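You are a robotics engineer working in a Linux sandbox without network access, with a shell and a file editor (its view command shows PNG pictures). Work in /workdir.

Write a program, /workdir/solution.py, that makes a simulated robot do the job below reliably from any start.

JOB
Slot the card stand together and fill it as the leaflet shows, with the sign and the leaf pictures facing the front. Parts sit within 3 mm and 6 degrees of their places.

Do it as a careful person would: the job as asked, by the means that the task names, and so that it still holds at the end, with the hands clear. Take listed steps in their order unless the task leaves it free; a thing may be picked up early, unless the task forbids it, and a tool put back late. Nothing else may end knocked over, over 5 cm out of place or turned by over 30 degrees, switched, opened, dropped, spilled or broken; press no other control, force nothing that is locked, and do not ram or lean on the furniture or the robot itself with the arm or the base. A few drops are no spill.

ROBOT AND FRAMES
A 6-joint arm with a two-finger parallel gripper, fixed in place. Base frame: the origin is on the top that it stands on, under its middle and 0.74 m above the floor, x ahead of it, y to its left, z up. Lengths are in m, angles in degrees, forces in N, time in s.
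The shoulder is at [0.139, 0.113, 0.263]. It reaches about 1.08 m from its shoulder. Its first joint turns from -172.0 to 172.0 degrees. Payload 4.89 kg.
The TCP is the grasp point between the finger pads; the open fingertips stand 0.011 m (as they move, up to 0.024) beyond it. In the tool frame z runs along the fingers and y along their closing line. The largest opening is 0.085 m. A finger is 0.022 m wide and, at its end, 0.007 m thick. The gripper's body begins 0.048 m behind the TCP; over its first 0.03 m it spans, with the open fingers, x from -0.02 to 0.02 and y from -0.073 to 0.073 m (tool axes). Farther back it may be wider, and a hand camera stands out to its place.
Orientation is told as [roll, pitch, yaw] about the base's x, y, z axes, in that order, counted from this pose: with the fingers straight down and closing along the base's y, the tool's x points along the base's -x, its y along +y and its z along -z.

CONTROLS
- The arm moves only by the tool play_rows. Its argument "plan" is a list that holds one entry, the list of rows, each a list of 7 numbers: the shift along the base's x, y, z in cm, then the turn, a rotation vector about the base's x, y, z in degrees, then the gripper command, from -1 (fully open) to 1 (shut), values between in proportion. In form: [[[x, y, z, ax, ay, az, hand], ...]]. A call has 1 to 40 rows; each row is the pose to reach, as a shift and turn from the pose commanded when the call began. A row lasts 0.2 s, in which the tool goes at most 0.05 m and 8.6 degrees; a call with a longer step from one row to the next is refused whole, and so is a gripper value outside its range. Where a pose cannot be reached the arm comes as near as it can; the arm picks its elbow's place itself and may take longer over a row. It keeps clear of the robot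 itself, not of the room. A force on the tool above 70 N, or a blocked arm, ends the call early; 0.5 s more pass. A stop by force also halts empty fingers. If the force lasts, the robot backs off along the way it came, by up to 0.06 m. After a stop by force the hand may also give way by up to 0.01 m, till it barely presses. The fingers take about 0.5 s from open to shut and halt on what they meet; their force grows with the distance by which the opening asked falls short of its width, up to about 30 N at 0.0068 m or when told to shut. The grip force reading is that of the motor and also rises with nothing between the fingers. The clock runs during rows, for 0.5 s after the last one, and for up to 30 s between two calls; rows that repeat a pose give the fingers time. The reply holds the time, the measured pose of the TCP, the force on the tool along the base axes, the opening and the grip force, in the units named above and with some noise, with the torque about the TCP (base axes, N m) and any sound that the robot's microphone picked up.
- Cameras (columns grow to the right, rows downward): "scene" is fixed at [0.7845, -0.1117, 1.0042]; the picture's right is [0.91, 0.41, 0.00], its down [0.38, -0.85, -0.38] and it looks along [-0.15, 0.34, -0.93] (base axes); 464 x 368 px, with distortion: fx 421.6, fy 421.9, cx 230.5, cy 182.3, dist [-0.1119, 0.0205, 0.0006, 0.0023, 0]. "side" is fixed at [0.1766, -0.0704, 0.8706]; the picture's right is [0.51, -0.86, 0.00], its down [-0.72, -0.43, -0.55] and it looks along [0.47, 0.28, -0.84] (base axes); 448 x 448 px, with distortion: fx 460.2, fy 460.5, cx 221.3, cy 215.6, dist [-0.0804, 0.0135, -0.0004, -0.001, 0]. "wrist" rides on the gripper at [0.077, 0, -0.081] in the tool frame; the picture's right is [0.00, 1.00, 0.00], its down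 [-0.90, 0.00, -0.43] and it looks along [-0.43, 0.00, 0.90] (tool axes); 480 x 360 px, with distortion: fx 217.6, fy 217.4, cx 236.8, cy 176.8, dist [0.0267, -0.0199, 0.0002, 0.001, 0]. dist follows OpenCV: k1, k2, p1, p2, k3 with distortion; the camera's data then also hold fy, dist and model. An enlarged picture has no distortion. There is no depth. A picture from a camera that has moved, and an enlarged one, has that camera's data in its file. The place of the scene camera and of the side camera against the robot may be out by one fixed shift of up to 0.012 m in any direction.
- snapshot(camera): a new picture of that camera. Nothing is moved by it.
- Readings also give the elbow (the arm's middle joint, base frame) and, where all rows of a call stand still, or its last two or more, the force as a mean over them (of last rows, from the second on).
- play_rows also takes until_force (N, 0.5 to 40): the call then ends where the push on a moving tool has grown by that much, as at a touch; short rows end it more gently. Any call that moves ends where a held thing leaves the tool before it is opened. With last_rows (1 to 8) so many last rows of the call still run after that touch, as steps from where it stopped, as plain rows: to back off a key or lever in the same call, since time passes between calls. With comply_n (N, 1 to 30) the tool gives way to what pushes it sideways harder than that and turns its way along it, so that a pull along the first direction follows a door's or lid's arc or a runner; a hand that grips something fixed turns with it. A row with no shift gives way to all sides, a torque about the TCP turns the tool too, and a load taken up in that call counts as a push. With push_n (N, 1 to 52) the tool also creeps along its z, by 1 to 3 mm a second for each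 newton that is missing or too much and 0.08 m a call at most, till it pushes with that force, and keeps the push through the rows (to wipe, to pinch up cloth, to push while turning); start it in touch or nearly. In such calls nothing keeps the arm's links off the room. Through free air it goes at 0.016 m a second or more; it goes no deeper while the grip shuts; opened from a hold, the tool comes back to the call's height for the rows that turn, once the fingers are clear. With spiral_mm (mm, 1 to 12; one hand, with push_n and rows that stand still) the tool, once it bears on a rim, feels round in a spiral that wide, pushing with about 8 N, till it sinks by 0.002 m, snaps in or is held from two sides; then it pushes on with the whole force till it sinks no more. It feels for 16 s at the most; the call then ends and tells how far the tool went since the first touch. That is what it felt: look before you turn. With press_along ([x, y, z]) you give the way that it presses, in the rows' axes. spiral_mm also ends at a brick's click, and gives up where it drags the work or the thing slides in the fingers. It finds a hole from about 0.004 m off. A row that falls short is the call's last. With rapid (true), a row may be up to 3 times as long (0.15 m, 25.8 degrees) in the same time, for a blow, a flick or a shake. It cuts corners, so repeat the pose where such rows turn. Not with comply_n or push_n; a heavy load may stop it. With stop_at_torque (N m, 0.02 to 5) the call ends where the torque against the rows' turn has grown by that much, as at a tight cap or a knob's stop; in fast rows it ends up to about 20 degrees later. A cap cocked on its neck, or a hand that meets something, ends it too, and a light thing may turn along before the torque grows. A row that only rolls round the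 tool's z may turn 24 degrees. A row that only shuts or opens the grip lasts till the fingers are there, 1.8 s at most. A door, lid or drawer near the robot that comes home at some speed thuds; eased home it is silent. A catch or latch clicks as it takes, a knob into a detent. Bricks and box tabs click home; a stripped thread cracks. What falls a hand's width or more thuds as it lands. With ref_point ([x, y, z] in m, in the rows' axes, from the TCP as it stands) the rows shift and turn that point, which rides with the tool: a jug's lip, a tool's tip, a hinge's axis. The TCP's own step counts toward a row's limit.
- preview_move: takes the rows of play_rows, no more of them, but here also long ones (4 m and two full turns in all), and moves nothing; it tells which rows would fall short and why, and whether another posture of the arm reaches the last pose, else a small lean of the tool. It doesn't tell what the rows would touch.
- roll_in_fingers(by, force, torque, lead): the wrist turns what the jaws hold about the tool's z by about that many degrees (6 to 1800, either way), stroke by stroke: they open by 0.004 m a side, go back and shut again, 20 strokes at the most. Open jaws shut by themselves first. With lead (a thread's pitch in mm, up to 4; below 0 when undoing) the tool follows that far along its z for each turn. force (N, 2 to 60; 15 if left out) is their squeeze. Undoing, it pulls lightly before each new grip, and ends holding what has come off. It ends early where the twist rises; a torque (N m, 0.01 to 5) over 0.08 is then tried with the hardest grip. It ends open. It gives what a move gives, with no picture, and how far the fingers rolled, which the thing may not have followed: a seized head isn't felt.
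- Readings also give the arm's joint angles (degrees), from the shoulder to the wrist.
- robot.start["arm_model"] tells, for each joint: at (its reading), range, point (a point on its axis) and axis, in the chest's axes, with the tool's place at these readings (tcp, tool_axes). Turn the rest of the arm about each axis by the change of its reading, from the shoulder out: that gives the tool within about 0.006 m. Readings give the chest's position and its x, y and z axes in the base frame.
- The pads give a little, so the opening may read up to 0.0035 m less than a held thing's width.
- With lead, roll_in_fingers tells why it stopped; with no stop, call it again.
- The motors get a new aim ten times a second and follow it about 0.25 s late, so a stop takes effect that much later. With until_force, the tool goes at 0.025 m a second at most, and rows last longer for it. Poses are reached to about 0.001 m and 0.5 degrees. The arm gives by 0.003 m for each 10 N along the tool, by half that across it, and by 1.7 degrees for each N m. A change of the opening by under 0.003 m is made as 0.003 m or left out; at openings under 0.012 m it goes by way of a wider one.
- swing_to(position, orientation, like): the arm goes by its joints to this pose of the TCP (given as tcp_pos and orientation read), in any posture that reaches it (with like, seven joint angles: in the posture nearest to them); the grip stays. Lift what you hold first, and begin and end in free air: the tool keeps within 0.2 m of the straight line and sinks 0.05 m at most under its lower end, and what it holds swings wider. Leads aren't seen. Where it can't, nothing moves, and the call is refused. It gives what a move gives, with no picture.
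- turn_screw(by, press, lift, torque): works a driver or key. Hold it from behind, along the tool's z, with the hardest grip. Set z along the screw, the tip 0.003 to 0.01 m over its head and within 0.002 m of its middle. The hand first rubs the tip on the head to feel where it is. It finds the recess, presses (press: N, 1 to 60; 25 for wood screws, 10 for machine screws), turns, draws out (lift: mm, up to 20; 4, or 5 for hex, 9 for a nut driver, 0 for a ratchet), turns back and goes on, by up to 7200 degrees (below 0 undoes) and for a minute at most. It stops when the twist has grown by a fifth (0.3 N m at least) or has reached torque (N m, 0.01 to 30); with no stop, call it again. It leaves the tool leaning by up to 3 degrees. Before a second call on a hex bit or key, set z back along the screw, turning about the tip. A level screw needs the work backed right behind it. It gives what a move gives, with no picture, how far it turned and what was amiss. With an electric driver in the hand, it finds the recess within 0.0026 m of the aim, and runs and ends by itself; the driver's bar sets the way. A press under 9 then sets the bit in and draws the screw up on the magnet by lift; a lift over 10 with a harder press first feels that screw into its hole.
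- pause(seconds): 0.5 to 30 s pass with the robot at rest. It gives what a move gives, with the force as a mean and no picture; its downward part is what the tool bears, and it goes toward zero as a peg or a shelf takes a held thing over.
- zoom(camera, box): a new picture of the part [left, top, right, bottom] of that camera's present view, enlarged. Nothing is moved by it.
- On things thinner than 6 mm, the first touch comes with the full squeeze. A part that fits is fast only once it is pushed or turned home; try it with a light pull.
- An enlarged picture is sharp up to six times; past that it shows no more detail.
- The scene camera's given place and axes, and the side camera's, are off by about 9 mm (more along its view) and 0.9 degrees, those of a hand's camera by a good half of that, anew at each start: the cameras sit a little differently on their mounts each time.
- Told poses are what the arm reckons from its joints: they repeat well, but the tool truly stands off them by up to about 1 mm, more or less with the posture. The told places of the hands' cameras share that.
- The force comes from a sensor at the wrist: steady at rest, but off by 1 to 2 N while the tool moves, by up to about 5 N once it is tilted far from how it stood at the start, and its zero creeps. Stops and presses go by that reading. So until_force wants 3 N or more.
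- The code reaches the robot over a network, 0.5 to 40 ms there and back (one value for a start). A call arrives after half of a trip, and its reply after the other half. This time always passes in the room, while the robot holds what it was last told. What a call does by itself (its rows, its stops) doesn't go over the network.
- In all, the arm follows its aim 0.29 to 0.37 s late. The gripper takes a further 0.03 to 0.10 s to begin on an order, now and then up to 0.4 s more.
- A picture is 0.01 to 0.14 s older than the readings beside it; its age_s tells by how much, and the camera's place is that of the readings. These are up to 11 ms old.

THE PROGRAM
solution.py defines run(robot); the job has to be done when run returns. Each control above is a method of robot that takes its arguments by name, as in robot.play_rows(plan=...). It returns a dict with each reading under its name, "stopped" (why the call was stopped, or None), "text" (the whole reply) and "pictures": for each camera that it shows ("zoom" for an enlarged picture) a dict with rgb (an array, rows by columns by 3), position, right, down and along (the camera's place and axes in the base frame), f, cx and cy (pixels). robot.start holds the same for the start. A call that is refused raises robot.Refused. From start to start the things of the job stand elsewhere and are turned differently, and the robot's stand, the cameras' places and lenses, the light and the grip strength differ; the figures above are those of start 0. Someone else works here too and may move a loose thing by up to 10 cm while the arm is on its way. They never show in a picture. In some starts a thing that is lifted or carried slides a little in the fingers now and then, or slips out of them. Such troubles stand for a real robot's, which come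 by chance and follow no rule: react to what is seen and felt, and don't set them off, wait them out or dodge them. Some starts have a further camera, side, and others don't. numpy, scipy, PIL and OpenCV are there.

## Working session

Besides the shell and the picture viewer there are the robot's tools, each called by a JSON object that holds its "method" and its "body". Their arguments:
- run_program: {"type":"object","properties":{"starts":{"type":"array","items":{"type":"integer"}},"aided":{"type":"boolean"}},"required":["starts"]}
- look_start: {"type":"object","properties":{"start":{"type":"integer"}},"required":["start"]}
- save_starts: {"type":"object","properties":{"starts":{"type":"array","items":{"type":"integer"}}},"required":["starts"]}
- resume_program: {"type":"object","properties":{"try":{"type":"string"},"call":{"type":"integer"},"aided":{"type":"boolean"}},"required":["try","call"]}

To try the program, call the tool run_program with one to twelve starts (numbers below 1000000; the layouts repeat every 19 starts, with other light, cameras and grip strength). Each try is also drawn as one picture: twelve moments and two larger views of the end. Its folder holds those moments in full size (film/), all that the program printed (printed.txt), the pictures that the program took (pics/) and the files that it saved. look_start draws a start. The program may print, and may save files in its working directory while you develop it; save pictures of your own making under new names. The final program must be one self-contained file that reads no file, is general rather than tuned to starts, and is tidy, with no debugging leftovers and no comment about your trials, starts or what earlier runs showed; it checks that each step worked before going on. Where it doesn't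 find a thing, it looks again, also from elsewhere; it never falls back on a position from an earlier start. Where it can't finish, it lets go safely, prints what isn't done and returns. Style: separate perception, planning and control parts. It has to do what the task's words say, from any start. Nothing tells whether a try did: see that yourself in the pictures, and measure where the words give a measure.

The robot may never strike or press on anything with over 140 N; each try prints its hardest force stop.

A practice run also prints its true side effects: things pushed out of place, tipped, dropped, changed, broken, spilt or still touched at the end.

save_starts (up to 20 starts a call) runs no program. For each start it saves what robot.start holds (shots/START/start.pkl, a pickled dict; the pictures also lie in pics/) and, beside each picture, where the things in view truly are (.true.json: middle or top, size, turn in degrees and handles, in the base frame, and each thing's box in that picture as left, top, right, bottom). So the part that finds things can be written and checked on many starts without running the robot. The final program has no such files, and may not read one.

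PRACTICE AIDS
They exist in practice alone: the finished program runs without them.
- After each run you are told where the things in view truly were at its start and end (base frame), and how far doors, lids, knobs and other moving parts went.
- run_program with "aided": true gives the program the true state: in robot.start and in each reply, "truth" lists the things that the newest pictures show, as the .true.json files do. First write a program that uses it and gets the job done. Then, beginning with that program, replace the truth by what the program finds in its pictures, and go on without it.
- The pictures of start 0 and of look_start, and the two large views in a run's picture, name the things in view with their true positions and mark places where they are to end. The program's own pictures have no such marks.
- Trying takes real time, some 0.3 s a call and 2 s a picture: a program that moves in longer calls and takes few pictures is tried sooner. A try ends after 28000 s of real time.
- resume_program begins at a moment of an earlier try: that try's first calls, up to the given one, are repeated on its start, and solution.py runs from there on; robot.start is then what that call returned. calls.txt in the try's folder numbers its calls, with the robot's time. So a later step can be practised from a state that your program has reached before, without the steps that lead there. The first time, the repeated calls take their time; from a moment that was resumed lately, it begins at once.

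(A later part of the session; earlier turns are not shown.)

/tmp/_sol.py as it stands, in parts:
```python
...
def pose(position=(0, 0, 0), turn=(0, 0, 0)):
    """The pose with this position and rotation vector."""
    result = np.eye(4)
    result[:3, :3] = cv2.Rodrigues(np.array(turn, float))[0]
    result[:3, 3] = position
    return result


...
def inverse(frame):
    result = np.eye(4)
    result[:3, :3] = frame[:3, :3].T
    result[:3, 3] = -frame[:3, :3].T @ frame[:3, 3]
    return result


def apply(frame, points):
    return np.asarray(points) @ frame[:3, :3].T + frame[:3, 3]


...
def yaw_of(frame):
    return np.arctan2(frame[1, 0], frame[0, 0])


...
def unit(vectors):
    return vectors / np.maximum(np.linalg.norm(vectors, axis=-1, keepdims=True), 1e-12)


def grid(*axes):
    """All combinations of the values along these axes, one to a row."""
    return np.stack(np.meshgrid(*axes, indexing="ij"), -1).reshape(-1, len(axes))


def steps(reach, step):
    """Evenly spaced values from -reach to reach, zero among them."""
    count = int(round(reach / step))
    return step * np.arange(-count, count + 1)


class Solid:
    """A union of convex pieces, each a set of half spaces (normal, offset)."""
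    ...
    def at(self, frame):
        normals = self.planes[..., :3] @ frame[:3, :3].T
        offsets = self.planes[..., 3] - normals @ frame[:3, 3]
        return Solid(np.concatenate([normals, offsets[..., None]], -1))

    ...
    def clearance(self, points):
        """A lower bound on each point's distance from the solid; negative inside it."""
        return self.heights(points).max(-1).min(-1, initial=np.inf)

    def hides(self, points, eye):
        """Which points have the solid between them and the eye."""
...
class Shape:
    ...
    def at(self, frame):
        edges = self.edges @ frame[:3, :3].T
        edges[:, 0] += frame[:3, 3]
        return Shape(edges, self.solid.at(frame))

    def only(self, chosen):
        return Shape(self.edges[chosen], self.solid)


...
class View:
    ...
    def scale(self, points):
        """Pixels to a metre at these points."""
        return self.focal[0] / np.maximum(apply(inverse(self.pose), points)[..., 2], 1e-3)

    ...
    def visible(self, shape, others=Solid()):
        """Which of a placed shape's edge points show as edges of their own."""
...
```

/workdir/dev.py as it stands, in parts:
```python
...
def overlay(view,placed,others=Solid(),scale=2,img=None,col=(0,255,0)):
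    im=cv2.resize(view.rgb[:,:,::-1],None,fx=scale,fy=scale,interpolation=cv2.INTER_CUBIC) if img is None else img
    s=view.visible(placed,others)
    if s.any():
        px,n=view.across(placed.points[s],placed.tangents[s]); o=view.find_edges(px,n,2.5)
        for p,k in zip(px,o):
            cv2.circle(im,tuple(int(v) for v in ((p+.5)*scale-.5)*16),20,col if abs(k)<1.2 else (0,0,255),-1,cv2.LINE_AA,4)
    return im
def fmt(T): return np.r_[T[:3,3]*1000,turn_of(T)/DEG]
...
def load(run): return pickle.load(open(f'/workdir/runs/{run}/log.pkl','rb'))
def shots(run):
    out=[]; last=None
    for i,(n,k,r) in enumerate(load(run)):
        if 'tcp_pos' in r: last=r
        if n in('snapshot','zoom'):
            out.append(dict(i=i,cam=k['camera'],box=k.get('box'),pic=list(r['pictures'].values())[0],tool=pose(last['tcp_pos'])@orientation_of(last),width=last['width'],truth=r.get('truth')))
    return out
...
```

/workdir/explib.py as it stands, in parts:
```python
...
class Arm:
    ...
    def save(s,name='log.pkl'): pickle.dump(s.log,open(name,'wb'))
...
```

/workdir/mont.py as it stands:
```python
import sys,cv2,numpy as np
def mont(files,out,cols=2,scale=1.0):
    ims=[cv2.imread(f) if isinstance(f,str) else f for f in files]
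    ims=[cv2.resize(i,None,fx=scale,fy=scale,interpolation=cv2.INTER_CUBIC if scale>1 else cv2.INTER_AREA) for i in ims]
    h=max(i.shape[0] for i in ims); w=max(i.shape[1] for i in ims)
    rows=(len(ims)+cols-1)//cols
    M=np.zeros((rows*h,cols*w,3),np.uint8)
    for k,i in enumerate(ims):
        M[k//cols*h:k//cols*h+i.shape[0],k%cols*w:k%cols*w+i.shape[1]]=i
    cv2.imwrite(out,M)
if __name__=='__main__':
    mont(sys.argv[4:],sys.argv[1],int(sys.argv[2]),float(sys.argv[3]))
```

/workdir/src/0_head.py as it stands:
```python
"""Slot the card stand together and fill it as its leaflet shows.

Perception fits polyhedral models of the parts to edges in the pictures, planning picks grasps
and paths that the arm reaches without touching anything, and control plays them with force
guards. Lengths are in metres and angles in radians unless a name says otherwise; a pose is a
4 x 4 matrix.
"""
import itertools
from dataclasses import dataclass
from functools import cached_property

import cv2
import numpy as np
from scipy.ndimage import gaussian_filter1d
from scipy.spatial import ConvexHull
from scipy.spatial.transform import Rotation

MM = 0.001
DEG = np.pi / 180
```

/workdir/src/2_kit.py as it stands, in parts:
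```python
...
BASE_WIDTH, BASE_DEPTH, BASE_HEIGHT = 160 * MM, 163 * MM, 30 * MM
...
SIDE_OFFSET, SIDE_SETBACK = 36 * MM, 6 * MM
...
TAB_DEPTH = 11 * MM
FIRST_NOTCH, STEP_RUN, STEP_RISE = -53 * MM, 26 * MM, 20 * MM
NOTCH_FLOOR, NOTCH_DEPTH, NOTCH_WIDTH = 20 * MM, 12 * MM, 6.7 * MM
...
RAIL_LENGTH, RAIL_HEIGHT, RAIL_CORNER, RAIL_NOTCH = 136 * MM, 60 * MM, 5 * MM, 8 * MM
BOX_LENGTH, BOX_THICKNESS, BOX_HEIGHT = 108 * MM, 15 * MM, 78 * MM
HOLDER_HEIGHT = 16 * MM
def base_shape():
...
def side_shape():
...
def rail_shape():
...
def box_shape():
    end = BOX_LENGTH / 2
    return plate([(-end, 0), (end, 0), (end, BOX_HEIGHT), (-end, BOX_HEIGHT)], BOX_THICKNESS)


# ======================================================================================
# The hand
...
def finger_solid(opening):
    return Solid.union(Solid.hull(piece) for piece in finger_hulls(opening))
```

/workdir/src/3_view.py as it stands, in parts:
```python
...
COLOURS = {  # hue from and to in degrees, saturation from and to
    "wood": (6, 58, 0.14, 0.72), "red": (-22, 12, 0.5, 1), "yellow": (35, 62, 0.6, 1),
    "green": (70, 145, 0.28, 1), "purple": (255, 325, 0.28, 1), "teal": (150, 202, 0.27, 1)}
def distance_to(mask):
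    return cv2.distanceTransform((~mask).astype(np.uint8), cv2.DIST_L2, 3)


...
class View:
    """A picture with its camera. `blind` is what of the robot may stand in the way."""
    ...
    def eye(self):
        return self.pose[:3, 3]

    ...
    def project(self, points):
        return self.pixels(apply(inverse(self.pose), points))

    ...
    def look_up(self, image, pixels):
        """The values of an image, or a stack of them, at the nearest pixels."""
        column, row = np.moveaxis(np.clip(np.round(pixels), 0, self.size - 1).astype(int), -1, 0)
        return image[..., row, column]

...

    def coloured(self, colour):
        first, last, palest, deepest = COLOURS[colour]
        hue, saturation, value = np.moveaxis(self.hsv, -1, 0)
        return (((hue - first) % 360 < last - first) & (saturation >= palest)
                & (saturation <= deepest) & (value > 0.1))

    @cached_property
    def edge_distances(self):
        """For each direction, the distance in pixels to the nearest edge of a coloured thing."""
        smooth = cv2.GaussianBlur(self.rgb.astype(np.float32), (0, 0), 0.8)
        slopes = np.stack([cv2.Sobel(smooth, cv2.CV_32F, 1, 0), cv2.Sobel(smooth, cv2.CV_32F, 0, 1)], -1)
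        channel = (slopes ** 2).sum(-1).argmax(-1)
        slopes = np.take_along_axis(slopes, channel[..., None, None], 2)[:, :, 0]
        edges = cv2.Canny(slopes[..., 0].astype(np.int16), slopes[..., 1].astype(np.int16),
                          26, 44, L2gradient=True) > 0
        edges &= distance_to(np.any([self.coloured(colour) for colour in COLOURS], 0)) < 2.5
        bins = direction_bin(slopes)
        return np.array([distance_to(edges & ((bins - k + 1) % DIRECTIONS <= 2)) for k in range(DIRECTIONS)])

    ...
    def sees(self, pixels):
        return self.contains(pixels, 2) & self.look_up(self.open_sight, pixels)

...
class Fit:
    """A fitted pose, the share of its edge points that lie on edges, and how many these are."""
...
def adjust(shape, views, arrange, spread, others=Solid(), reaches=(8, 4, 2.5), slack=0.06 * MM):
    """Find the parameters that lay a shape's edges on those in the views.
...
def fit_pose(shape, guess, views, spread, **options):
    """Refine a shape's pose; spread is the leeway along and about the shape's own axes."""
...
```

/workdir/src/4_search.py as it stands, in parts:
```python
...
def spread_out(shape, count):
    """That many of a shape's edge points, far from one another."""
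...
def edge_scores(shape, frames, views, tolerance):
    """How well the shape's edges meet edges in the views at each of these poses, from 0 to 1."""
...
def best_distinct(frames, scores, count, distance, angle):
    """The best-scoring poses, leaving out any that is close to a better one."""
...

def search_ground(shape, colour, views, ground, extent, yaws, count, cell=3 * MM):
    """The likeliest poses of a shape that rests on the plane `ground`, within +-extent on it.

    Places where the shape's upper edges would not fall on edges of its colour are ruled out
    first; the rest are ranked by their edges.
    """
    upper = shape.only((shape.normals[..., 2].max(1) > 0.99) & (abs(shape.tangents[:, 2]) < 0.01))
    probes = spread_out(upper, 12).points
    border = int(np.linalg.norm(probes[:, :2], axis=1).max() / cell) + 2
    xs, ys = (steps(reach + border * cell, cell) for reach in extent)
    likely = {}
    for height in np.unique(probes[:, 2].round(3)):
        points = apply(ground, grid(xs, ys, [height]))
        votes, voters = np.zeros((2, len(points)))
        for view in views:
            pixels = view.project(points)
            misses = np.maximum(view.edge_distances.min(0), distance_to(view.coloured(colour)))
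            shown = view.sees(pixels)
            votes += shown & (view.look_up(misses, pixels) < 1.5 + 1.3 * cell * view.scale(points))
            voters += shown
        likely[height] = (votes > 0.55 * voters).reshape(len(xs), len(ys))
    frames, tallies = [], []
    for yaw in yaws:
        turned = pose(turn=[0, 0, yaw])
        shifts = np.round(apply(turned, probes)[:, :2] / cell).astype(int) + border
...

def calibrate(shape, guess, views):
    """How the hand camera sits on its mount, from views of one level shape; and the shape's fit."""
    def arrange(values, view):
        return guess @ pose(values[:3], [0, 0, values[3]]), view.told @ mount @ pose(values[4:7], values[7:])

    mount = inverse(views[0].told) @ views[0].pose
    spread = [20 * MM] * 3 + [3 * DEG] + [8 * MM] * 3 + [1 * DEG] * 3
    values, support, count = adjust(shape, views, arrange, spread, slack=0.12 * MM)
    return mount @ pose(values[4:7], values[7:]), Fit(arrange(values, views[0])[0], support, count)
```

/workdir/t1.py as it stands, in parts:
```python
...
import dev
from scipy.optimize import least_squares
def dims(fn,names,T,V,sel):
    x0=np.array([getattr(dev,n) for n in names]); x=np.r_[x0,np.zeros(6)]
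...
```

```bash
cd /workdir && python - <<'EOF'
import re
s=open('src/2_kit.py').read()
add='''

@dataclass(eq=False)
class Part:
    """A part of the kit, with what is known of its whereabouts."""
    name: str
    shape: Shape
    colour: str
    seat: np.ndarray  # its place on the finished stand, in the base's frame
    entry: float  # how far above that place it may first meet the stand
    pinch: tuple  # x and z of the point on its faces that the fingertips go down to
    pose: np.ndarray = None

    @property
    def size(self):
        return np.ptp(self.shape.points, axis=0)

    @property
    def printed(self):
        return self.colour != "wood"

    @property
    def symmetric(self):
        return self.pinch[0] == 0


def leaflet():
    """The parts in the order in which the leaflet puts them on the base."""
    side, rail, box = side_shape(), rail_shape(), box_shape()
    foot = BASE_HEIGHT - TAB_DEPTH

    def notch(level):
        return np.array([0, SIDE_SETBACK + FIRST_NOTCH + level * STEP_RUN, foot + NOTCH_FLOOR + level * STEP_RISE])

    parts = [Part(f"{name} stepped side", side, "wood", pose([x, SIDE_SETBACK, foot], [0, 0, 90 * DEG]),
                  TAB_DEPTH, (10 * MM, 58 * MM))
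             for name, x in (("right", SIDE_OFFSET), ("left", -SIDE_OFFSET))]
    parts += [Part(f"plain rail {level}" if level else "sign rail", rail, "wood" if level else "teal",
                   pose(notch(level) - [0, 0, RAIL_NOTCH]), NOTCH_DEPTH + STEP_RISE, (0, RAIL_HEIGHT - 20 * MM))
              for level in range(5)]
    parts += [Part(f"{colour} card box", box, colour,
                   pose(notch(level) + [0, STEP_RUN / 2, NOTCH_DEPTH + STEP_RISE]),
                   RAIL_HEIGHT - RAIL_NOTCH - NOTCH_DEPTH, (0, BOX_HEIGHT - 18 * MM))
              for level, colour in enumerate(("red", "yellow", "green", "purple"))]
    return parts

'''
s=s.replace("BOX_THICKNESS)\n\n\n# =====","BOX_THICKNESS)\n"+add+"\n# =====")
open('src/2_kit.py','w').write(s)

s=open('src/4_search.py').read()
i=s.index('def calibrate')
s=s[:i]+'''def find_shape(shape, colours, views, ground, extent, yaws, count=8, **options):
    """Fits of a shape that rests on the plane `ground`, the best first."""
    guesses = search_ground(shape, colours, views, ground, extent, yaws, count)
    fits = [fit_pose(shape, guess, views, reaches=(5, 2.5), **options) for guess in guesses]
    return sorted(fits, key=lambda fit: -fit.support * min(fit.count, 120))


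def calibrate(shape, sightings, views):
    """How the hand camera sits on its mount, and the fit of the level shape that tells it.

    `sightings` pairs told camera poses with the shape's pose as that camera saw it, and gives
    the first estimate; the edges in `views` then refine it.
    """
    first = sightings[0][0] @ sightings[0][1]
    level = pose(first[:3, 3], [0, 0, yaw_of(first)])
    corners = grid([-0.05, 0.05], [-0.05, 0.05], [0])
    spread = np.array([20 * MM] * 3 + [3 * DEG] + [8 * MM] * 3 + [1 * DEG] * 3)

    def poses(values):
        return level @ pose(values[:3], [0, 0, values[3]]), pose(values[4:7], values[7:])

    def misses(values):
        part, mount = poses(values)
        apart = [apply(told @ mount @ seen, corners) - apply(part, corners) for told, seen in sightings]
        return np.r_[np.ravel(apart) / MM, values / spread]

    def arrange(values, view):
        part, mount = poses(rough + values)
        return part, view.told @ mount

    rough = least_squares(misses, np.zeros(len(spread)), x_scale=spread).x
    values, support, count = adjust(shape, views, arrange, spread, slack=0.12 * MM)
    part, mount = poses(rough + values)
    return mount, Fit(part, support, count)


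def face_points(part):
    """Points spread over a part's front and back face, clear of its rim and of its holder."""
    length, thickness, height = part.size
    points = grid(steps(length / 2, 2 * MM), [0], np.arange(HOLDER_HEIGHT + 6 * MM, height, 2 * MM))
    inside = [part.shape.solid.clearance(points + shift) < 1e-6 for shift in 4 * MM * grid([-1, 1], [0], [-1, 1])]
    return [points[np.all(inside, 0)] + [0, side * (thickness / 2 + 0.2 * MM), 0] for side in (-1, 1)]


def face_colours(part, frame, views, others):
    """For the front and the back face, the share of each colour; None for a face that isn't seen."""
    result = []
    for side, points in zip((-1, 1), face_points(part)):
        points, samples = apply(frame, points), []
        for view in views:
            pixels = view.project(points)
            shown = view.sees(pixels) & (unit(view.eye - points) @ frame[:3, 1] * side > 0.12)
            shown &= ~others.hides(points, view.eye)
            samples.append(view.look_up(np.array([view.coloured(colour) for colour in COLOURS]), pixels[shown]))
        samples = np.concatenate(samples, 1)
        result.append(dict(zip(COLOURS, samples.mean(1))) if samples.shape[1] > len(points) / 4 else None)
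    return result
'''
s=s.replace("def search_ground(shape, colour, views","def search_ground(shape, colours, views")
s=s.replace("distance_to(view.coloured(colour)))","distance_to(view.coloured(*colours)))")
s=s.replace("edges of its colour are","edges of its colours are")
open('src/4_search.py','w').write(s)
s=open('src/3_view.py').read()
s=s.replace('''    def coloured(self, colour):
        first, last, palest, deepest = COLOURS[colour]
        hue, saturation, value = np.moveaxis(self.hsv, -1, 0)
        return (((hue - first) % 360 < last - first) & (saturation >= palest)
                & (saturation <= deepest) & (value > 0.1))
''','''    def coloured(self, *colours):
        """Which pixels have one of these colours."""
        hue, saturation, value = np.moveaxis(self.hsv, -1, 0)
        return np.any([((hue - first) % 360 < last - first) & (saturation >= palest) & (saturation <= deepest)
                       for first, last, palest, deepest in map(COLOURS.get, colours)], 0) & (value > 0.1)
''').replace("distance_to(np.any([self.coloured(colour) for colour in COLOURS], 0))","distance_to(self.coloured(*COLOURS))")
open('src/3_view.py','w').write(s)
s=open('src/0_head.py').read()
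s=s.replace("from scipy.spatial import ConvexHull","from scipy.optimize import least_squares\nfrom scipy.spatial import ConvexHull")
open('src/0_head.py','w').write(s)
EOF
cat > t6.py <<'EOF'
from dev import *
import time
B=base_shape(); P=leaflet()
for k in (1,2,3,5,11,14):
    S=shots(f'007_start{k}'); t=time.time()
    tr=[t for t in S[0]['truth'] if t['name']=='stand base'][0]
    T=[tr['centre'][0]*1000,tr['centre'][1]*1000,9,0,0,tr['yaw']]
    def V(s,m=np.eye(4)): return View(s['pic'],m,finger_solid(s['width']).at(s['tool']))
    g=pose([tr['centre'][0]+.02,tr['centre'][1]-.02,.009],[0,0,tr['yaw']*DEG])
    sg=[]
    for s in S[:8:2]:
        v=V(s); f=find_shape(B,['wood'],[v],g,(.05,.05),steps(9*DEG,3*DEG),3,spread=[10*MM]*3+[.02,.02,.08])[0]
        sg.append((v.told,inverse(v.pose)@f.pose))
    m,f=calibrate(B,sg,[V(s) for s in S[:8]])
    print(k,fmt(m),fmt(f.pose)-T,round(f.support,2),f.count,round(time.time()-t,1))
    np.save(f'/tmp/mount{k}.npy',np.array([m,f.pose]))
    if k not in (1,5,14): continue
    base=f.pose
    for x,ss in ((.24,S[8:-4]),(-.24,S[-4:])):
        vs=[V(s,m) for s in ss[1::2]]
        for p in (P[0],P[2],P[7],P[8],P[9],P[10]):
            t=time.time()
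            sh=p.shape.only(p.shape.points[:,2]>HOLDER_HEIGHT)
            F=find_shape(sh,{p.colour,'wood'} if p.colour=='teal' else [p.colour],vs,base@pose([x,0,0]),(.2,.2),np.arange(0,180 if p.symmetric else 360,3)*DEG,10,spread=[5*MM,5*MM,1*MM,.01,.01,.08],slack=.25*MM)
            print('  ',x,p.name,round(time.time()-t,1))
            for f in F[:7 if 'rail' in p.name else 3]:
                c=face_colours(p,f.pose,vs,Solid())
                print('      ',fmt(inverse(base)@f.pose).round(1)[[0,1,2,5]],round(f.support,2),f.count,[None if d is None else {k:round(float(v),2) for k,v in d.items() if v>.1} for d in c])
EOF
python t6.py
```

```text
1 [ 1.39  2.78 -3.88  0.18  0.01 -0.29] [-0.06  0.01  0.23  0.    0.   -0.18] 0.99 1222 1.2
   0.24 right stepped side 0.8
       [ 323.5   24.6    0.1 -164.8] 0.71 72 [None, None]
       [ 257.2   16.    -0.1 -169.1] 0.66 73 [None, None]
       [ 158.6   18.8    0.2 -170.9] 0.49 86 [None, {'wood': 0.36}]
   0.24 sign rail 0.4
       [281.   22.6  -0.4   7.3] 0.63 39 [None, None]
       [233.7  17.9   0.1 176.6] 0.53 43 [None, {'wood': 0.13}]
       [306.3  27.1   0.    9.6] 0.6 37 [None, None]
       [312.1 -84.6   0.8 174.4] 0.58 36 [None, None]
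       [296.1  24.4   0.1   9.5] 0.58 36 [None, None]
       [164.6  27.6  -0.1  10.4] 0.48 39 [{'wood': 0.63}, None]
       [298.4 -81.4  -0.1 173.4] 0.52 32 [None, None]
   0.24 red card box 0.1
       [304.1 -92.4  -0.3  -0.3] 1.0 66 [None, None]
       [304.1 -92.4  -0.3 179.7] 1.0 66 [None, None]
       [303.1 -92.2   0.4  -0.4] 0.91 60 [None, None]
   0.24 yellow card box 0.1
       [ 165.4   38.1   -1.7 -179.9] 0.98 105 [None, {'wood': 0.56}]
       [165.4  38.2  -1.7   0.2] 0.98 104 [{'wood': 0.56}, None]
       [195.8  36.5   1.2 178.9] 0.74 79 [None, {'wood': 0.42, 'purple': 0.19}]
   0.24 green card box 0.1
       [165.3 -92.7  -1.3  -0.3] 0.77 64 [None, None]
       [165.1 -92.5  -0.9 179.4] 0.77 64 [None, None]
       [154.9 -92.2   0.6   1.8] 0.68 42 [None, {'green': 0.98}]
   0.24 purple card box 0.1
       [303.7  37.3   0.1   1.2] 0.95 79 [{'wood': 0.17}, None]
       [ 303.9   37.3   -0.  -178.8] 0.94 78 [None, {'wood': 0.16}]
       [271.3  37.9  -0.4   0.1] 0.66 58 [{'wood': 0.13, 'purple': 0.26}, None]
   -0.24 right stepped side 1.3
       [-135.   -23.2   -0.5   90. ] 0.91 392 [None, {'wood': 1.0}]
       [-190.1  -23.1   -0.6   90.1] 0.9 329 [None, {'wood': 1.0}]
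       [ -68.1   14.2   -0.9 -176.8] 0.48 129 [None, {'wood': 0.73}]
   -0.24 sign rail 0.8
       [-295.5  -29.1    0.2   -0. ] 0.98 157 [{'wood': 1.0}, None]
       [-295.1   31.    -0.     0. ] 0.91 158 [{'wood': 1.0}, None]
       [-295.1   91.    -0.3    0.2] 0.89 171 [{'wood': 1.0}, None]
       [-293.  -150.7   -0.4    0. ] 0.67 137 [{'teal': 0.48}, {'teal': 0.99}]
       [-291.8  -90.     0.3   -0.3] 0.63 106 [{'wood': 1.0}, {'wood': 1.0}]
       [-286.8  -28.9    0.    -0. ] 0.63 101 [{'wood': 0.96}, None]
       [-40.4   3.3   0.3   1.2] 0.52 52 [{'wood': 0.89}, None]
   -0.24 red card box 0.0
   -0.24 yellow card box 0.0
   -0.24 green card box 0.0
   -0.24 purple card box 0.0
2 [ 2.82 -2.24 -3.24  0.16 -0.01  0.89] [ 0.83  1.06  0.88  0.    0.   -0.17] 0.99 1229 1.3
3 [-0.44 -1.51 -3.34  0.09  0.5  -0.52] [ 0.75 -0.2   0.47  0.    0.   -0.02] 1.0 1234 1.2
5 [-3.   -4.84  0.88 -0.24 -0.83  0.4 ] [-0.02  0.54  0.05  0.    0.    0.17] 1.0 1246 1.1
   0.24 right stepped side 1.0
       [ 122.8   12.5   -0.7 -170. ] 0.51 158 [None, {'wood': 0.34}]
       [77.5 13.4 -1.2 -3. ] 0.5 161 [{'wood': 0.33}, None]
       [ 150.    15.4   -0.7 -167.5] 0.48 185 [None, {'wood': 0.26}]
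   0.24 sign rail 0.5
       [419.2 -22.2  -0.9 179.5] 0.56 88 [None, {'wood': 0.96}]
       [419.8 -22.1  -0.8  -0.1] 0.55 87 [{'wood': 0.96}, None]
       [ 412.5 -171.7   -1.5    0.5] 0.55 65 [None, {'wood': 0.98}]
       [436.3 -24.    0.3   1.1] 0.47 65 [{'wood': 1.0}, None]
       [ 68.1 141.4  -0.6   9.1] 0.58 40 [{'wood': 1.0}, None]
       [100.  150.   -0.2  13. ] 0.35 39 [{'wood': 1.0}, None]
       [ 85.5 144.   -0.5   8.3] 0.36 35 [{'wood': 1.0}, None]
   0.24 red card box 0.1
       [305.5 -93.3  -1.4  -0.1] 0.82 141 [{'red': 0.17}, None]
       [303.4 -92.8  -0.7 179.6] 0.68 118 [None, {'red': 0.2}]
       [315.  -95.6  -1.3   0.4] 0.58 101 [{'wood': 0.17, 'red': 0.15}, None]
   0.24 yellow card box 0.1
       [165.4  37.4  -1.6   0.1] 0.95 188 [{'wood': 0.37, 'yellow': 0.16}, None]
       [ 165.4   37.3   -1.6 -179.9] 0.95 188 [None, {'wood': 0.37, 'yellow': 0.16}]
       [194.6  35.   -0.2 178.5] 0.74 145 [None, {'wood': 0.28, 'yellow': 0.11}]
   0.24 green card box 0.1
       [165.7 -93.4  -1.5  -0.4] 0.89 154 [{'green': 0.24}, None]
       [165.5 -93.2  -1.6 179.5] 0.84 146 [None, {'green': 0.25}]
       [197.7 -92.3  -1.2 179.7] 0.61 106 [None, {'green': 0.18}]
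   0.24 purple card box 0.1
       [304.9  36.5  -1.    0.9] 0.91 174 [{'purple': 0.21}, None]
       [ 304.9   36.4   -1.  -179.2] 0.88 168 [None, {'purple': 0.21}]
       [293.   33.1   1.1   0.3] 0.65 123 [{'purple': 0.25}, None]
   -0.24 right stepped side 1.2
       [-134.9  -23.2   -0.    89.9] 0.92 389 [None, {'wood': 1.0}]
       [-189.9  -23.5   -0.    90. ] 0.9 333 [None, {'wood': 1.0}]
       [-300.4  -28.9    1.4   -0.8] 0.49 157 [{'wood': 0.85}, None]
   -0.24 sign rail 0.8
       [-295.1  -29.4    0.5   -0.1] 0.97 156 [{'wood': 1.0}, None]
       [-294.8 -149.     0.9   -0.1] 0.96 175 [{'teal': 0.49}, {'teal': 1.0}]
       [-294.7  -89.2    0.7   -0.1] 0.94 165 [{'wood': 1.0}, {'wood': 1.0}]
       [-294.9   31.     0.3    0. ] 0.93 160 [{'wood': 1.0}, None]
       [-294.8   90.7    0.1    0.1] 0.9 176 [{'wood': 1.0}, None]
       [-41.7 -16.6   2.8  -0.8] 0.77 77 [{'wood': 0.88}, None]
       [-407.9  -31.3    0.    89.6] 0.6 65 [{'wood': 1.0}, None]
   -0.24 red card box 0.0
   -0.24 yellow card box 0.0
   -0.24 green card box 0.0
   -0.24 purple card box 0.0
11 [ 4.95 -3.15  5.55 -0.21  0.35  0.51] [-0.63  0.54 -0.14  0.    0.   -0.14] 1.0 1248 1.4
14 [ 5.67  2.02 12.6  -0.37  0.04 -0.54] [-0.72 -1.23  0.24  0.    0.    0.32] 1.0 1272 1.5
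   0.24 right stepped side 1.0
       [ 171.    23.3    0.1 -165.4] 0.61 107 [None, {'wood': 0.51}]
       [ 306.3   20.4    0.1 -165.7] 0.64 94 [None, None]
       [ 159.8   17.5    0.1 -167.8] 0.54 96 [None, {'wood': 0.24}]
   0.24 sign rail 0.6
       [183.   21.7  -1.3 177.8] 0.6 56 [None, {'wood': 0.43}]
       [280.5  23.1  -0.2  -0.9] 0.6 46 [{'wood': 0.47}, None]
       [308.4  26.7  -0.3   9.8] 0.65 40 [None, None]
       [233.6  18.1  -0.  176.4] 0.53 44 [None, {'wood': 0.14}]
       [165.1  27.4  -0.6  10.5] 0.51 43 [{'wood': 0.58}, None]
       [ 400.2 -174.1   -0.5  176.7] 0.46 46 [{'wood': 0.93}, None]
       [ 399.1 -176.9   -0.4   -0.2] 0.44 46 [None, {'wood': 0.95}]
   0.24 red card box 0.2
       [304.7 -93.   -0.3  -0.4] 0.97 64 [None, None]
       [304.5 -93.   -0.2 179.6] 0.95 63 [None, None]
       [304.7 -93.3  -0.6  -0.4] 0.85 56 [None, None]
   0.24 yellow card box 0.1
       [ 166.1   37.9   -2.2 -180. ] 0.99 106 [None, {'wood': 0.49}]
       [166.1  37.9  -2.2   0. ] 0.98 105 [{'wood': 0.5}, None]
       [196.1  36.1   1.1  -1.2] 0.74 79 [{'wood': 0.36, 'purple': 0.19}, None]
   0.24 green card box 0.1
       [165.1 -92.4  -1.  179.2] 0.8 53 [{'green': 1.0}, None]
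       [165.2 -92.5  -0.9  -0.8] 0.79 52 [None, {'green': 1.0}]
       [201.2 -92.2   0.1 179.3] 0.54 45 [{'red': 0.19, 'green': 0.72}, None]
   0.24 purple card box 0.1
       [303.8  36.7  -0.    1.1] 0.95 79 [{}, None]
       [ 304.    36.8   -0.2 -178.9] 0.95 79 [None, {}]
       [271.2  37.5  -0.5   0.3] 0.64 59 [{'purple': 0.28}, None]
   -0.24 right stepped side 2.0
       [-134.7  -23.9   -0.4   89.9] 0.91 395 [None, {'wood': 1.0}]
       [-189.5  -23.8   -0.8   90. ] 0.9 343 [None, {'wood': 1.0}]
       [-299.8  -29.4   -1.4    0.1] 0.5 171 [{'wood': 0.84}, None]
   -0.24 sign rail 1.2
       [-294.4  -29.2    0.1   -0.1] 0.96 174 [{'wood': 1.0}, None]
       [-294.4 -149.     0.7   -0.1] 0.95 143 [{'teal': 0.35}, {'teal': 1.0}]
       [-294.4  -89.5    0.5   -0.1] 0.94 169 [{'wood': 1.0}, {'wood': 1.0}]
       [-294.3   90.5   -0.3    0.1] 0.9 177 [{'wood': 1.0}, None]
       [-294.3   30.4    0.1   -0. ] 0.9 158 [{'wood': 1.0}, None]
       [-37.3  40.2  -1.    1.9] 0.48 48 [{'wood': 0.94}, None]
       [-394.2  -43.5   -0.    88.7] 0.45 47 [{'wood': 1.0}, None]
   -0.24 red card box 0.0
   -0.24 yellow card box 0.0
   -0.24 green card box 0.0
   -0.24 purple card box 0.0
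```

```bash
cd /workdir && cat > t7.py <<'EOF'
from dev import *
P=leaflet(); ims=[]
for k,(a,b) in ((1,(8,10)),(5,(8,12))):
    S=shots(f'007_start{k}'); m,base=np.load(f'/tmp/mount{k}.npy')
    def V(s): return View(s['pic'],m,finger_solid(s['width']).at(s['tool']))
    pl=[(P[2],(-295,y),0) for y in(-149,-89,-29,31,91)]+[(P[7],xy,0) for xy in((165,-93),(305,-93),(165,37),(305,37))]
    for s in S[9::2]:
        v=V(s); im=None
        for p,xy,yaw in pl:
            sh=p.shape.only(p.shape.points[:,2]>HOLDER_HEIGHT)
            im=overlay(v,sh.at(base@pose([xy[0]*MM,xy[1]*MM,0])),img=im)
        ims.append(im)
mont([ims[i] for i in (0,1,2,3)],'/tmp/m.png',2,.9)
EOF
python t7.py
```

```text
(no output)
```

View /tmp/m.png

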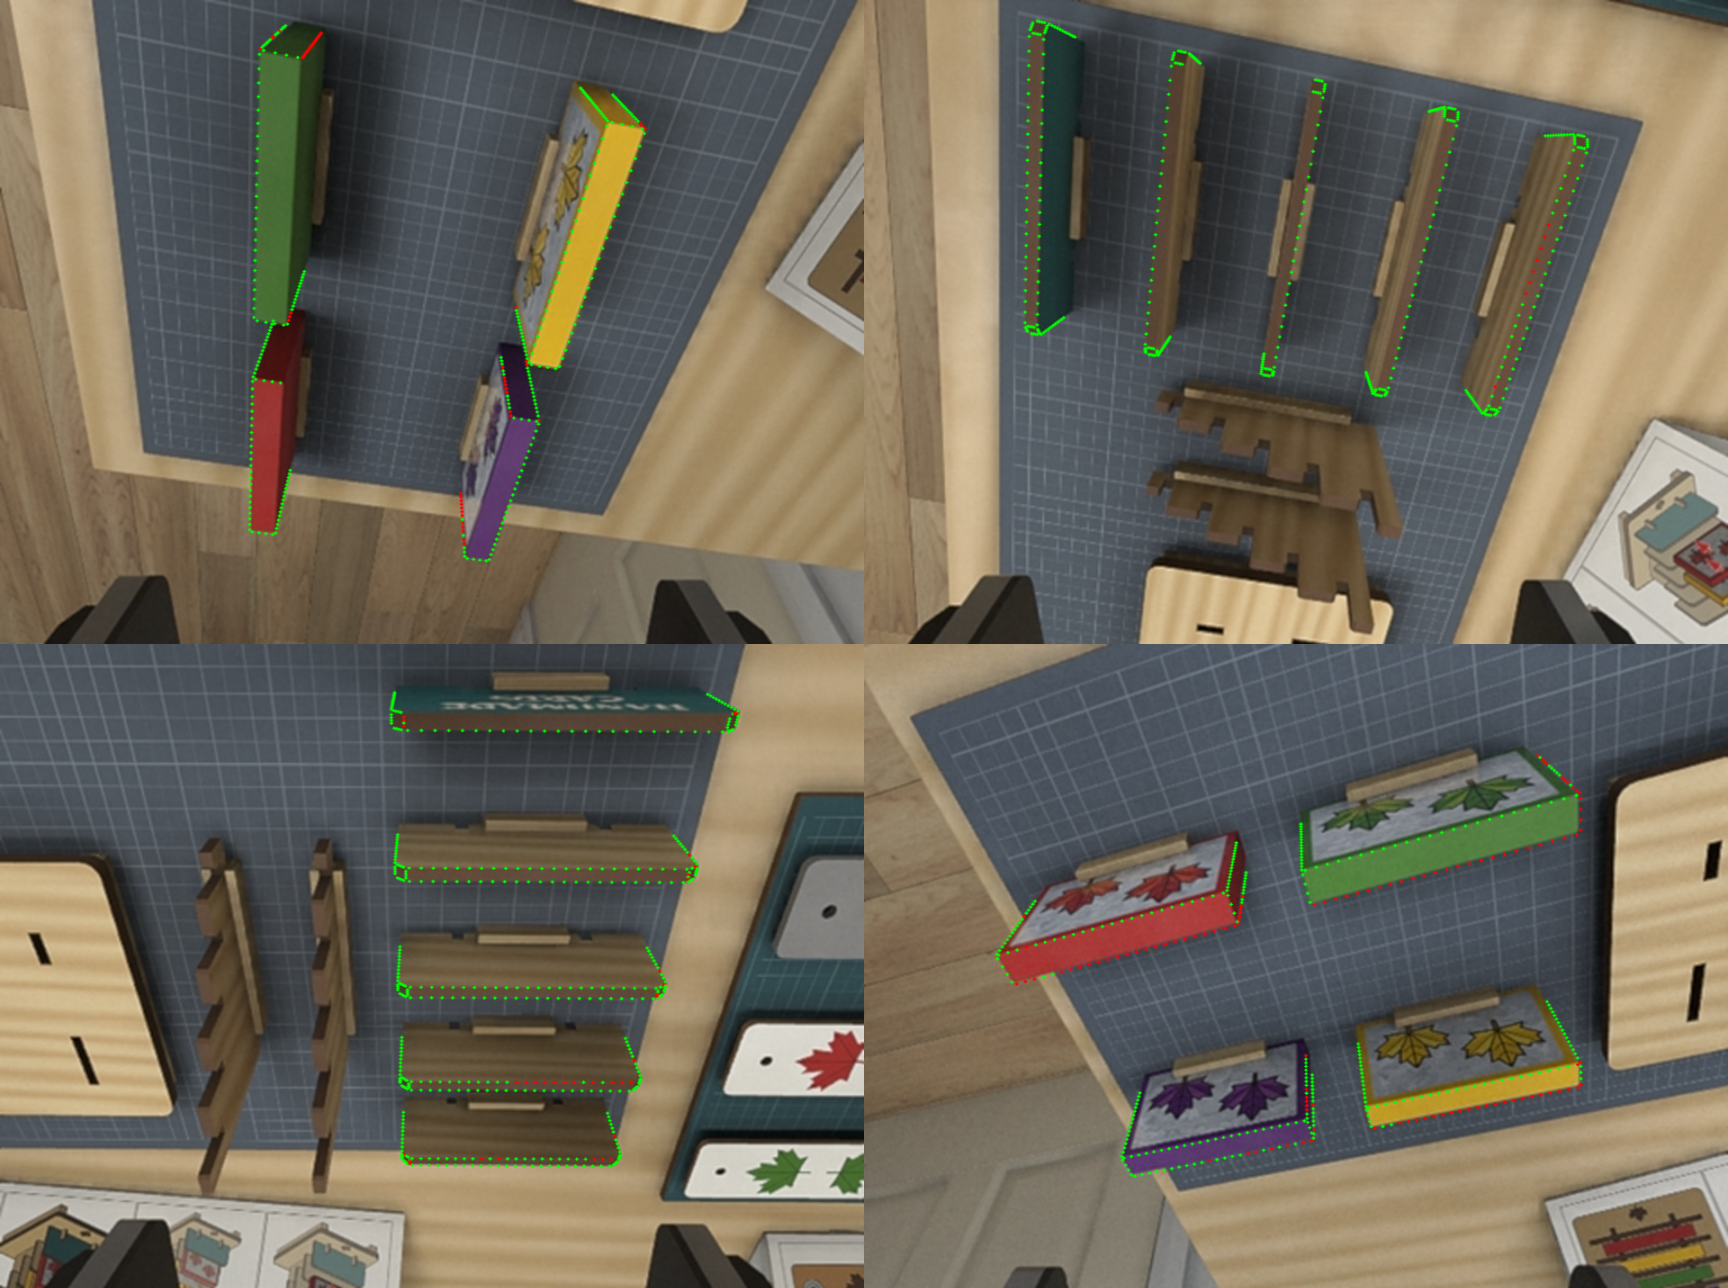

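```bash
cd /workdir && python - <<'EOF'
s=open('src/4_search.py').read()
i=s.index('def find_shape'); j=s.index('def calibrate'); k=s.index('def face_points')
s=s[:i]+'''def best_nearby(shape, guess, changes, views, others, tolerance, count=1):
    """Among small changes of a guessed pose, those whose visible edges best meet the views'."""
    frames, scores = guess @ changes, np.zeros(len(changes))
    for view in views:
        shown = shape.only(view.visible(shape.at(guess), others))
        if len(shown.points):
            scores += edge_scores(spread_out(shown, 70), frames, [view], tolerance) * min(len(shown.points), 70)
    return best_distinct(frames, scores, count, 2 * MM, 2 * DEG) or [guess]


NUDGES = np.array([pose([x, y, 0], [0, 0, yaw])
                   for x, y, yaw in grid(steps(6 * MM, 1 * MM), steps(4 * MM, 0.8 * MM), steps(3 * DEG, 1 * DEG))])


def fit_standing(shape, guess, views, spread, others=Solid(), slack=0.2 * MM):
    """Fit a shape that stands within some millimetres of the guess."""
    start = best_nearby(shape, guess, NUDGES, views, others, 0.7 * MM)[0]
    return fit_pose(shape, start, views, spread, others=others, reaches=(4, 2.5), slack=slack)


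def find_shape(shape, colours, views, ground, extent, yaws, spread, others=Solid(), count=8):
    """Fits of a shape that rests on the plane `ground`, the best first."""
    guesses = search_ground(shape, colours, views, ground, extent, yaws, count)
    fits = [fit_standing(shape, guess, views, spread, others) for guess in guesses]
    return sorted(fits, key=lambda fit: -fit.support * min(fit.count, 120))


'''+s[j:k]+'''def face_points(part):
    """Points spread over a part's front and back face, clear of its rim and of its holder."""
    length, thickness, height = part.size
    points = grid(steps(length / 2, 2 * MM), [0], np.arange(HOLDER_HEIGHT + 6 * MM, height, 2 * MM))
    inside = [part.shape.solid.clearance(points + shift) < 1e-6 for shift in 7 * MM * grid([-1, 1], [0], [-1, 1])]
    return [points[np.all(inside, 0)] + [0, side * (thickness / 2 + 0.2 * MM), 0] for side in (-1, 1)]


@dataclass
class Face:
    """What a broad face shows: the share of each colour, and how much print stands out on it."""
    colours: dict
    contrast: float


def read_faces(part, frame, views, others):
    """The front and the back face, each from the view that shows most of it; None if none does."""
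    faces = []
    for side, points in zip((-1, 1), face_points(part)):
        points, face, most = apply(frame, points), None, 0
        for view in views:
            pixels = view.project(points)
            squareness = unit(view.eye - points) @ frame[:3, 1] * side
            shown = view.sees(pixels) & (squareness > 0.15) & ~others.hides(points, view.eye)
            area = (shown * squareness * view.scale(points) ** 2).sum()
            if shown.mean() > 0.3 and area > most:
                dark, pale = np.percentile(view.look_up(view.rgb.min(2), pixels[shown]), [12, 88])
                colours = {name: view.look_up(view.coloured(name), pixels[shown]).mean() for name in COLOURS}
                face, most = Face(colours, (pale - dark) / (pale + dark + 30)), area
        faces.append(face)
    return faces
'''
open('src/4_search.py','w').write(s)
EOF
cat > t6.py <<'EOF'
from dev import *
import time
B=base_shape(); P=leaflet()
for k in (1,2,3,5,11,14):
    S=shots(f'007_start{k}'); m,base=np.load(f'/tmp/mount{k}.npy')
    def V(s,m=np.eye(4)): return View(s['pic'],m,finger_solid(s['width']).at(s['tool']))
    print(k)
    for x,ss,ps in ((.24,S[8:-4],P[7:]),(-.24,S[-4:],(P[0],P[2]))):
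        vs=[V(s,m) for s in ss[1::2]]
        for p in ps:
            t=time.time()
            sh=p.shape.only(p.shape.points[:,2]>HOLDER_HEIGHT)
            F=find_shape(sh,{p.colour,'wood'} if p.colour=='teal' else [p.colour],vs,base@pose([x,0,0]),(.2,.2),np.arange(0,180 if p.symmetric else 360,3)*DEG,[5*MM,5*MM,1*MM,.01,.01,.08],count=10)
            o=[]
            for f in F[:6 if 'rail' in p.name else 3 if 'side' in p.name else 1]:
                c=read_faces(p,f.pose,vs,Solid())
                o.append(f"{fmt(inverse(base)@f.pose).round()[[0,1,5]].astype(int)} {f.support:.2f} {f.count} "+'/'.join('-' if d is None else f'{d.colours[p.colour]:.1f}:{d.contrast:.2f}' for d in c))
            print('  ',p.name[:6],round(time.time()-t,1),' | '.join(o))
EOF
python t6.py
```

```text
1
   red ca 0.4 [304 -92   0] 1.00 66 -/-
   yellow 0.3 [166  38   0] 0.96 102 0.1:0.35/-
   green  0.2 [165 -93 180] 0.77 64 -/-
   purple 0.3 [304  38   1] 0.96 80 0.0:0.39/-
   right  1.6 [-135  -23   90] 0.90 389 -/1.0:0.15 | [-190  -23   90] 0.88 324 -/1.0:0.16 | [ -69   13 -176] 0.48 127 -/0.7:0.54
   sign r 1.1 [-295 -149    0] 0.97 174 0.4:0.43/1.0:0.05 | [-295  -89    0] 0.97 170 0.0:0.09/- | [-296  -29    0] 0.96 155 0.0:0.11/- | [-295   31    0] 0.92 158 0.0:0.14/- | [-295   91    0] 0.87 170 0.0:0.14/- | [-291  -29    0] 0.71 114 0.0:0.11/-
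2
   red ca 0.3 [305 -93   0] 0.98 65 -/-
   yellow 0.3 [166  38   0] 0.93 100 0.1:0.35/-
   green  0.3 [165 -93   0] 0.78 65 -/-
   purple 0.3 [304  37   1] 0.93 77 0.1:0.41/-
   right  1.6 [-134  -24   90] 0.91 384 -/1.0:0.15 | [-189  -24   90] 0.87 317 -/1.0:0.16 | [-111  150 -112] 0.57 106 0.5:0.11/-
   sign r 1.2 [-294 -149    0] 0.94 192 0.4:0.43/1.0:0.05 | [-294  -89    0] 0.93 164 0.0:0.10/- | [-294   31  180] 0.92 159 -/0.0:0.15 | [-294   31    0] 0.91 157 0.0:0.15/- | [-294  -29    0] 0.91 146 0.0:0.10/- | [-294   91    0] 0.89 172 0.0:0.14/-
3
   red ca 0.3 [304 -94   0] 0.97 64 -/-
   yellow 0.3 [166  37   0] 0.93 100 0.0:0.35/-
   green  0.2 [165 -93  -1] 0.88 73 -/-
   purple 0.3 [303  36   1] 0.96 80 0.1:0.42/-
   right  1.7 [-135  -23   90] 0.90 382 -/1.0:0.16 | [-190  -23   90] 0.89 328 -/1.0:0.16 | [ -69  -15 -177] 0.50 120 -/0.6:0.57
   sign r 1.4 [-295  -29    0] 0.96 155 0.0:0.11/- | [-295  -29  180] 0.96 155 -/0.0:0.11 | [-295  -89  180] 0.95 168 -/0.0:0.10 | [-294  -89    0] 0.95 167 0.0:0.10/- | [-294   31    0] 0.94 161 0.0:0.14/- | [-294   31  180] 0.94 161 -/0.0:0.14
5
   red ca 0.8 [305 -93   0] 0.82 142 0.2:0.45/-
   yellow 0.7 [165  37   0] 0.95 188 0.3:0.52/-
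   green  0.6 [166 -93   0] 0.88 153 0.2:0.40/-
   purple 0.7 [ 305   37 -179] 0.90 172 -/0.3:0.54
   right  2.0 [-135  -23   90] 0.90 381 -/1.0:0.15 | [-190  -23   90] 0.90 331 -/1.0:0.17 | [-300  -29   -1] 0.44 141 0.9:0.12/-
   sign r 1.2 [-295  -29    0] 0.97 156 0.0:0.10/- | [-295 -149    0] 0.96 173 0.5:0.44/1.0:0.06 | [-295  -89    0] 0.94 165 0.0:0.09/- | [-295   31    0] 0.92 159 0.0:0.15/- | [-295   91    0] 0.90 177 0.0:0.15/- | [-41 -17  -1] 0.72 72 0.0:0.48/-
11
   red ca 0.6 [305 -94   0] 0.84 145 0.2:0.44/-
   yellow 0.5 [165  36   0] 0.96 189 0.3:0.54/-
   green  0.5 [165 -93  -1] 0.80 138 0.2:0.42/-
   purple 0.5 [305  35   1] 0.83 157 0.3:0.52/-
   right  1.6 [-135  -22   90] 0.88 375 -/1.0:0.15 | [-190  -23   90] 0.87 325 -/1.0:0.17 | [-79   3 175] 0.43 105 -/0.7:0.54
   sign r 1.3 [-295 -148    0] 0.96 173 0.3:0.38/1.0:0.05 | [-295  -89    0] 0.94 169 0.0:0.09/0.0:0.06 | [-295  -89  180] 0.94 169 0.0:0.06/0.0:0.09 | [-295  -28    0] 0.91 166 0.0:0.10/- | [-295  -28  180] 0.91 165 -/0.0:0.10 | [-295   32  180] 0.90 155 -/0.0:0.15
14
   red ca 0.3 [305 -93   0] 0.97 64 -/-
   yellow 0.3 [166  38   0] 0.97 104 0.1:0.36/-
   green  0.2 [165 -93  -1] 0.80 52 -/-
   purple 0.3 [304  37   1] 0.94 78 0.1:0.40/-
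   right  1.9 [-135  -24   90] 0.89 384 -/1.0:0.15 | [-190  -24   90] 0.88 336 -/1.0:0.15 | [-296  -30    0] 0.49 170 0.8:0.12/-
   sign r 1.4 [-294  -29    0] 0.96 174 0.0:0.11/- | [-294 -149    0] 0.94 141 -/1.0:0.05 | [-294  -89    0] 0.93 168 0.0:0.10/0.0:0.11 | [-294   30    0] 0.91 159 0.0:0.16/- | [-294   91    0] 0.91 178 0.0:0.15/- | [-397  -36   88] 0.61 64 0.0:0.11/-
```

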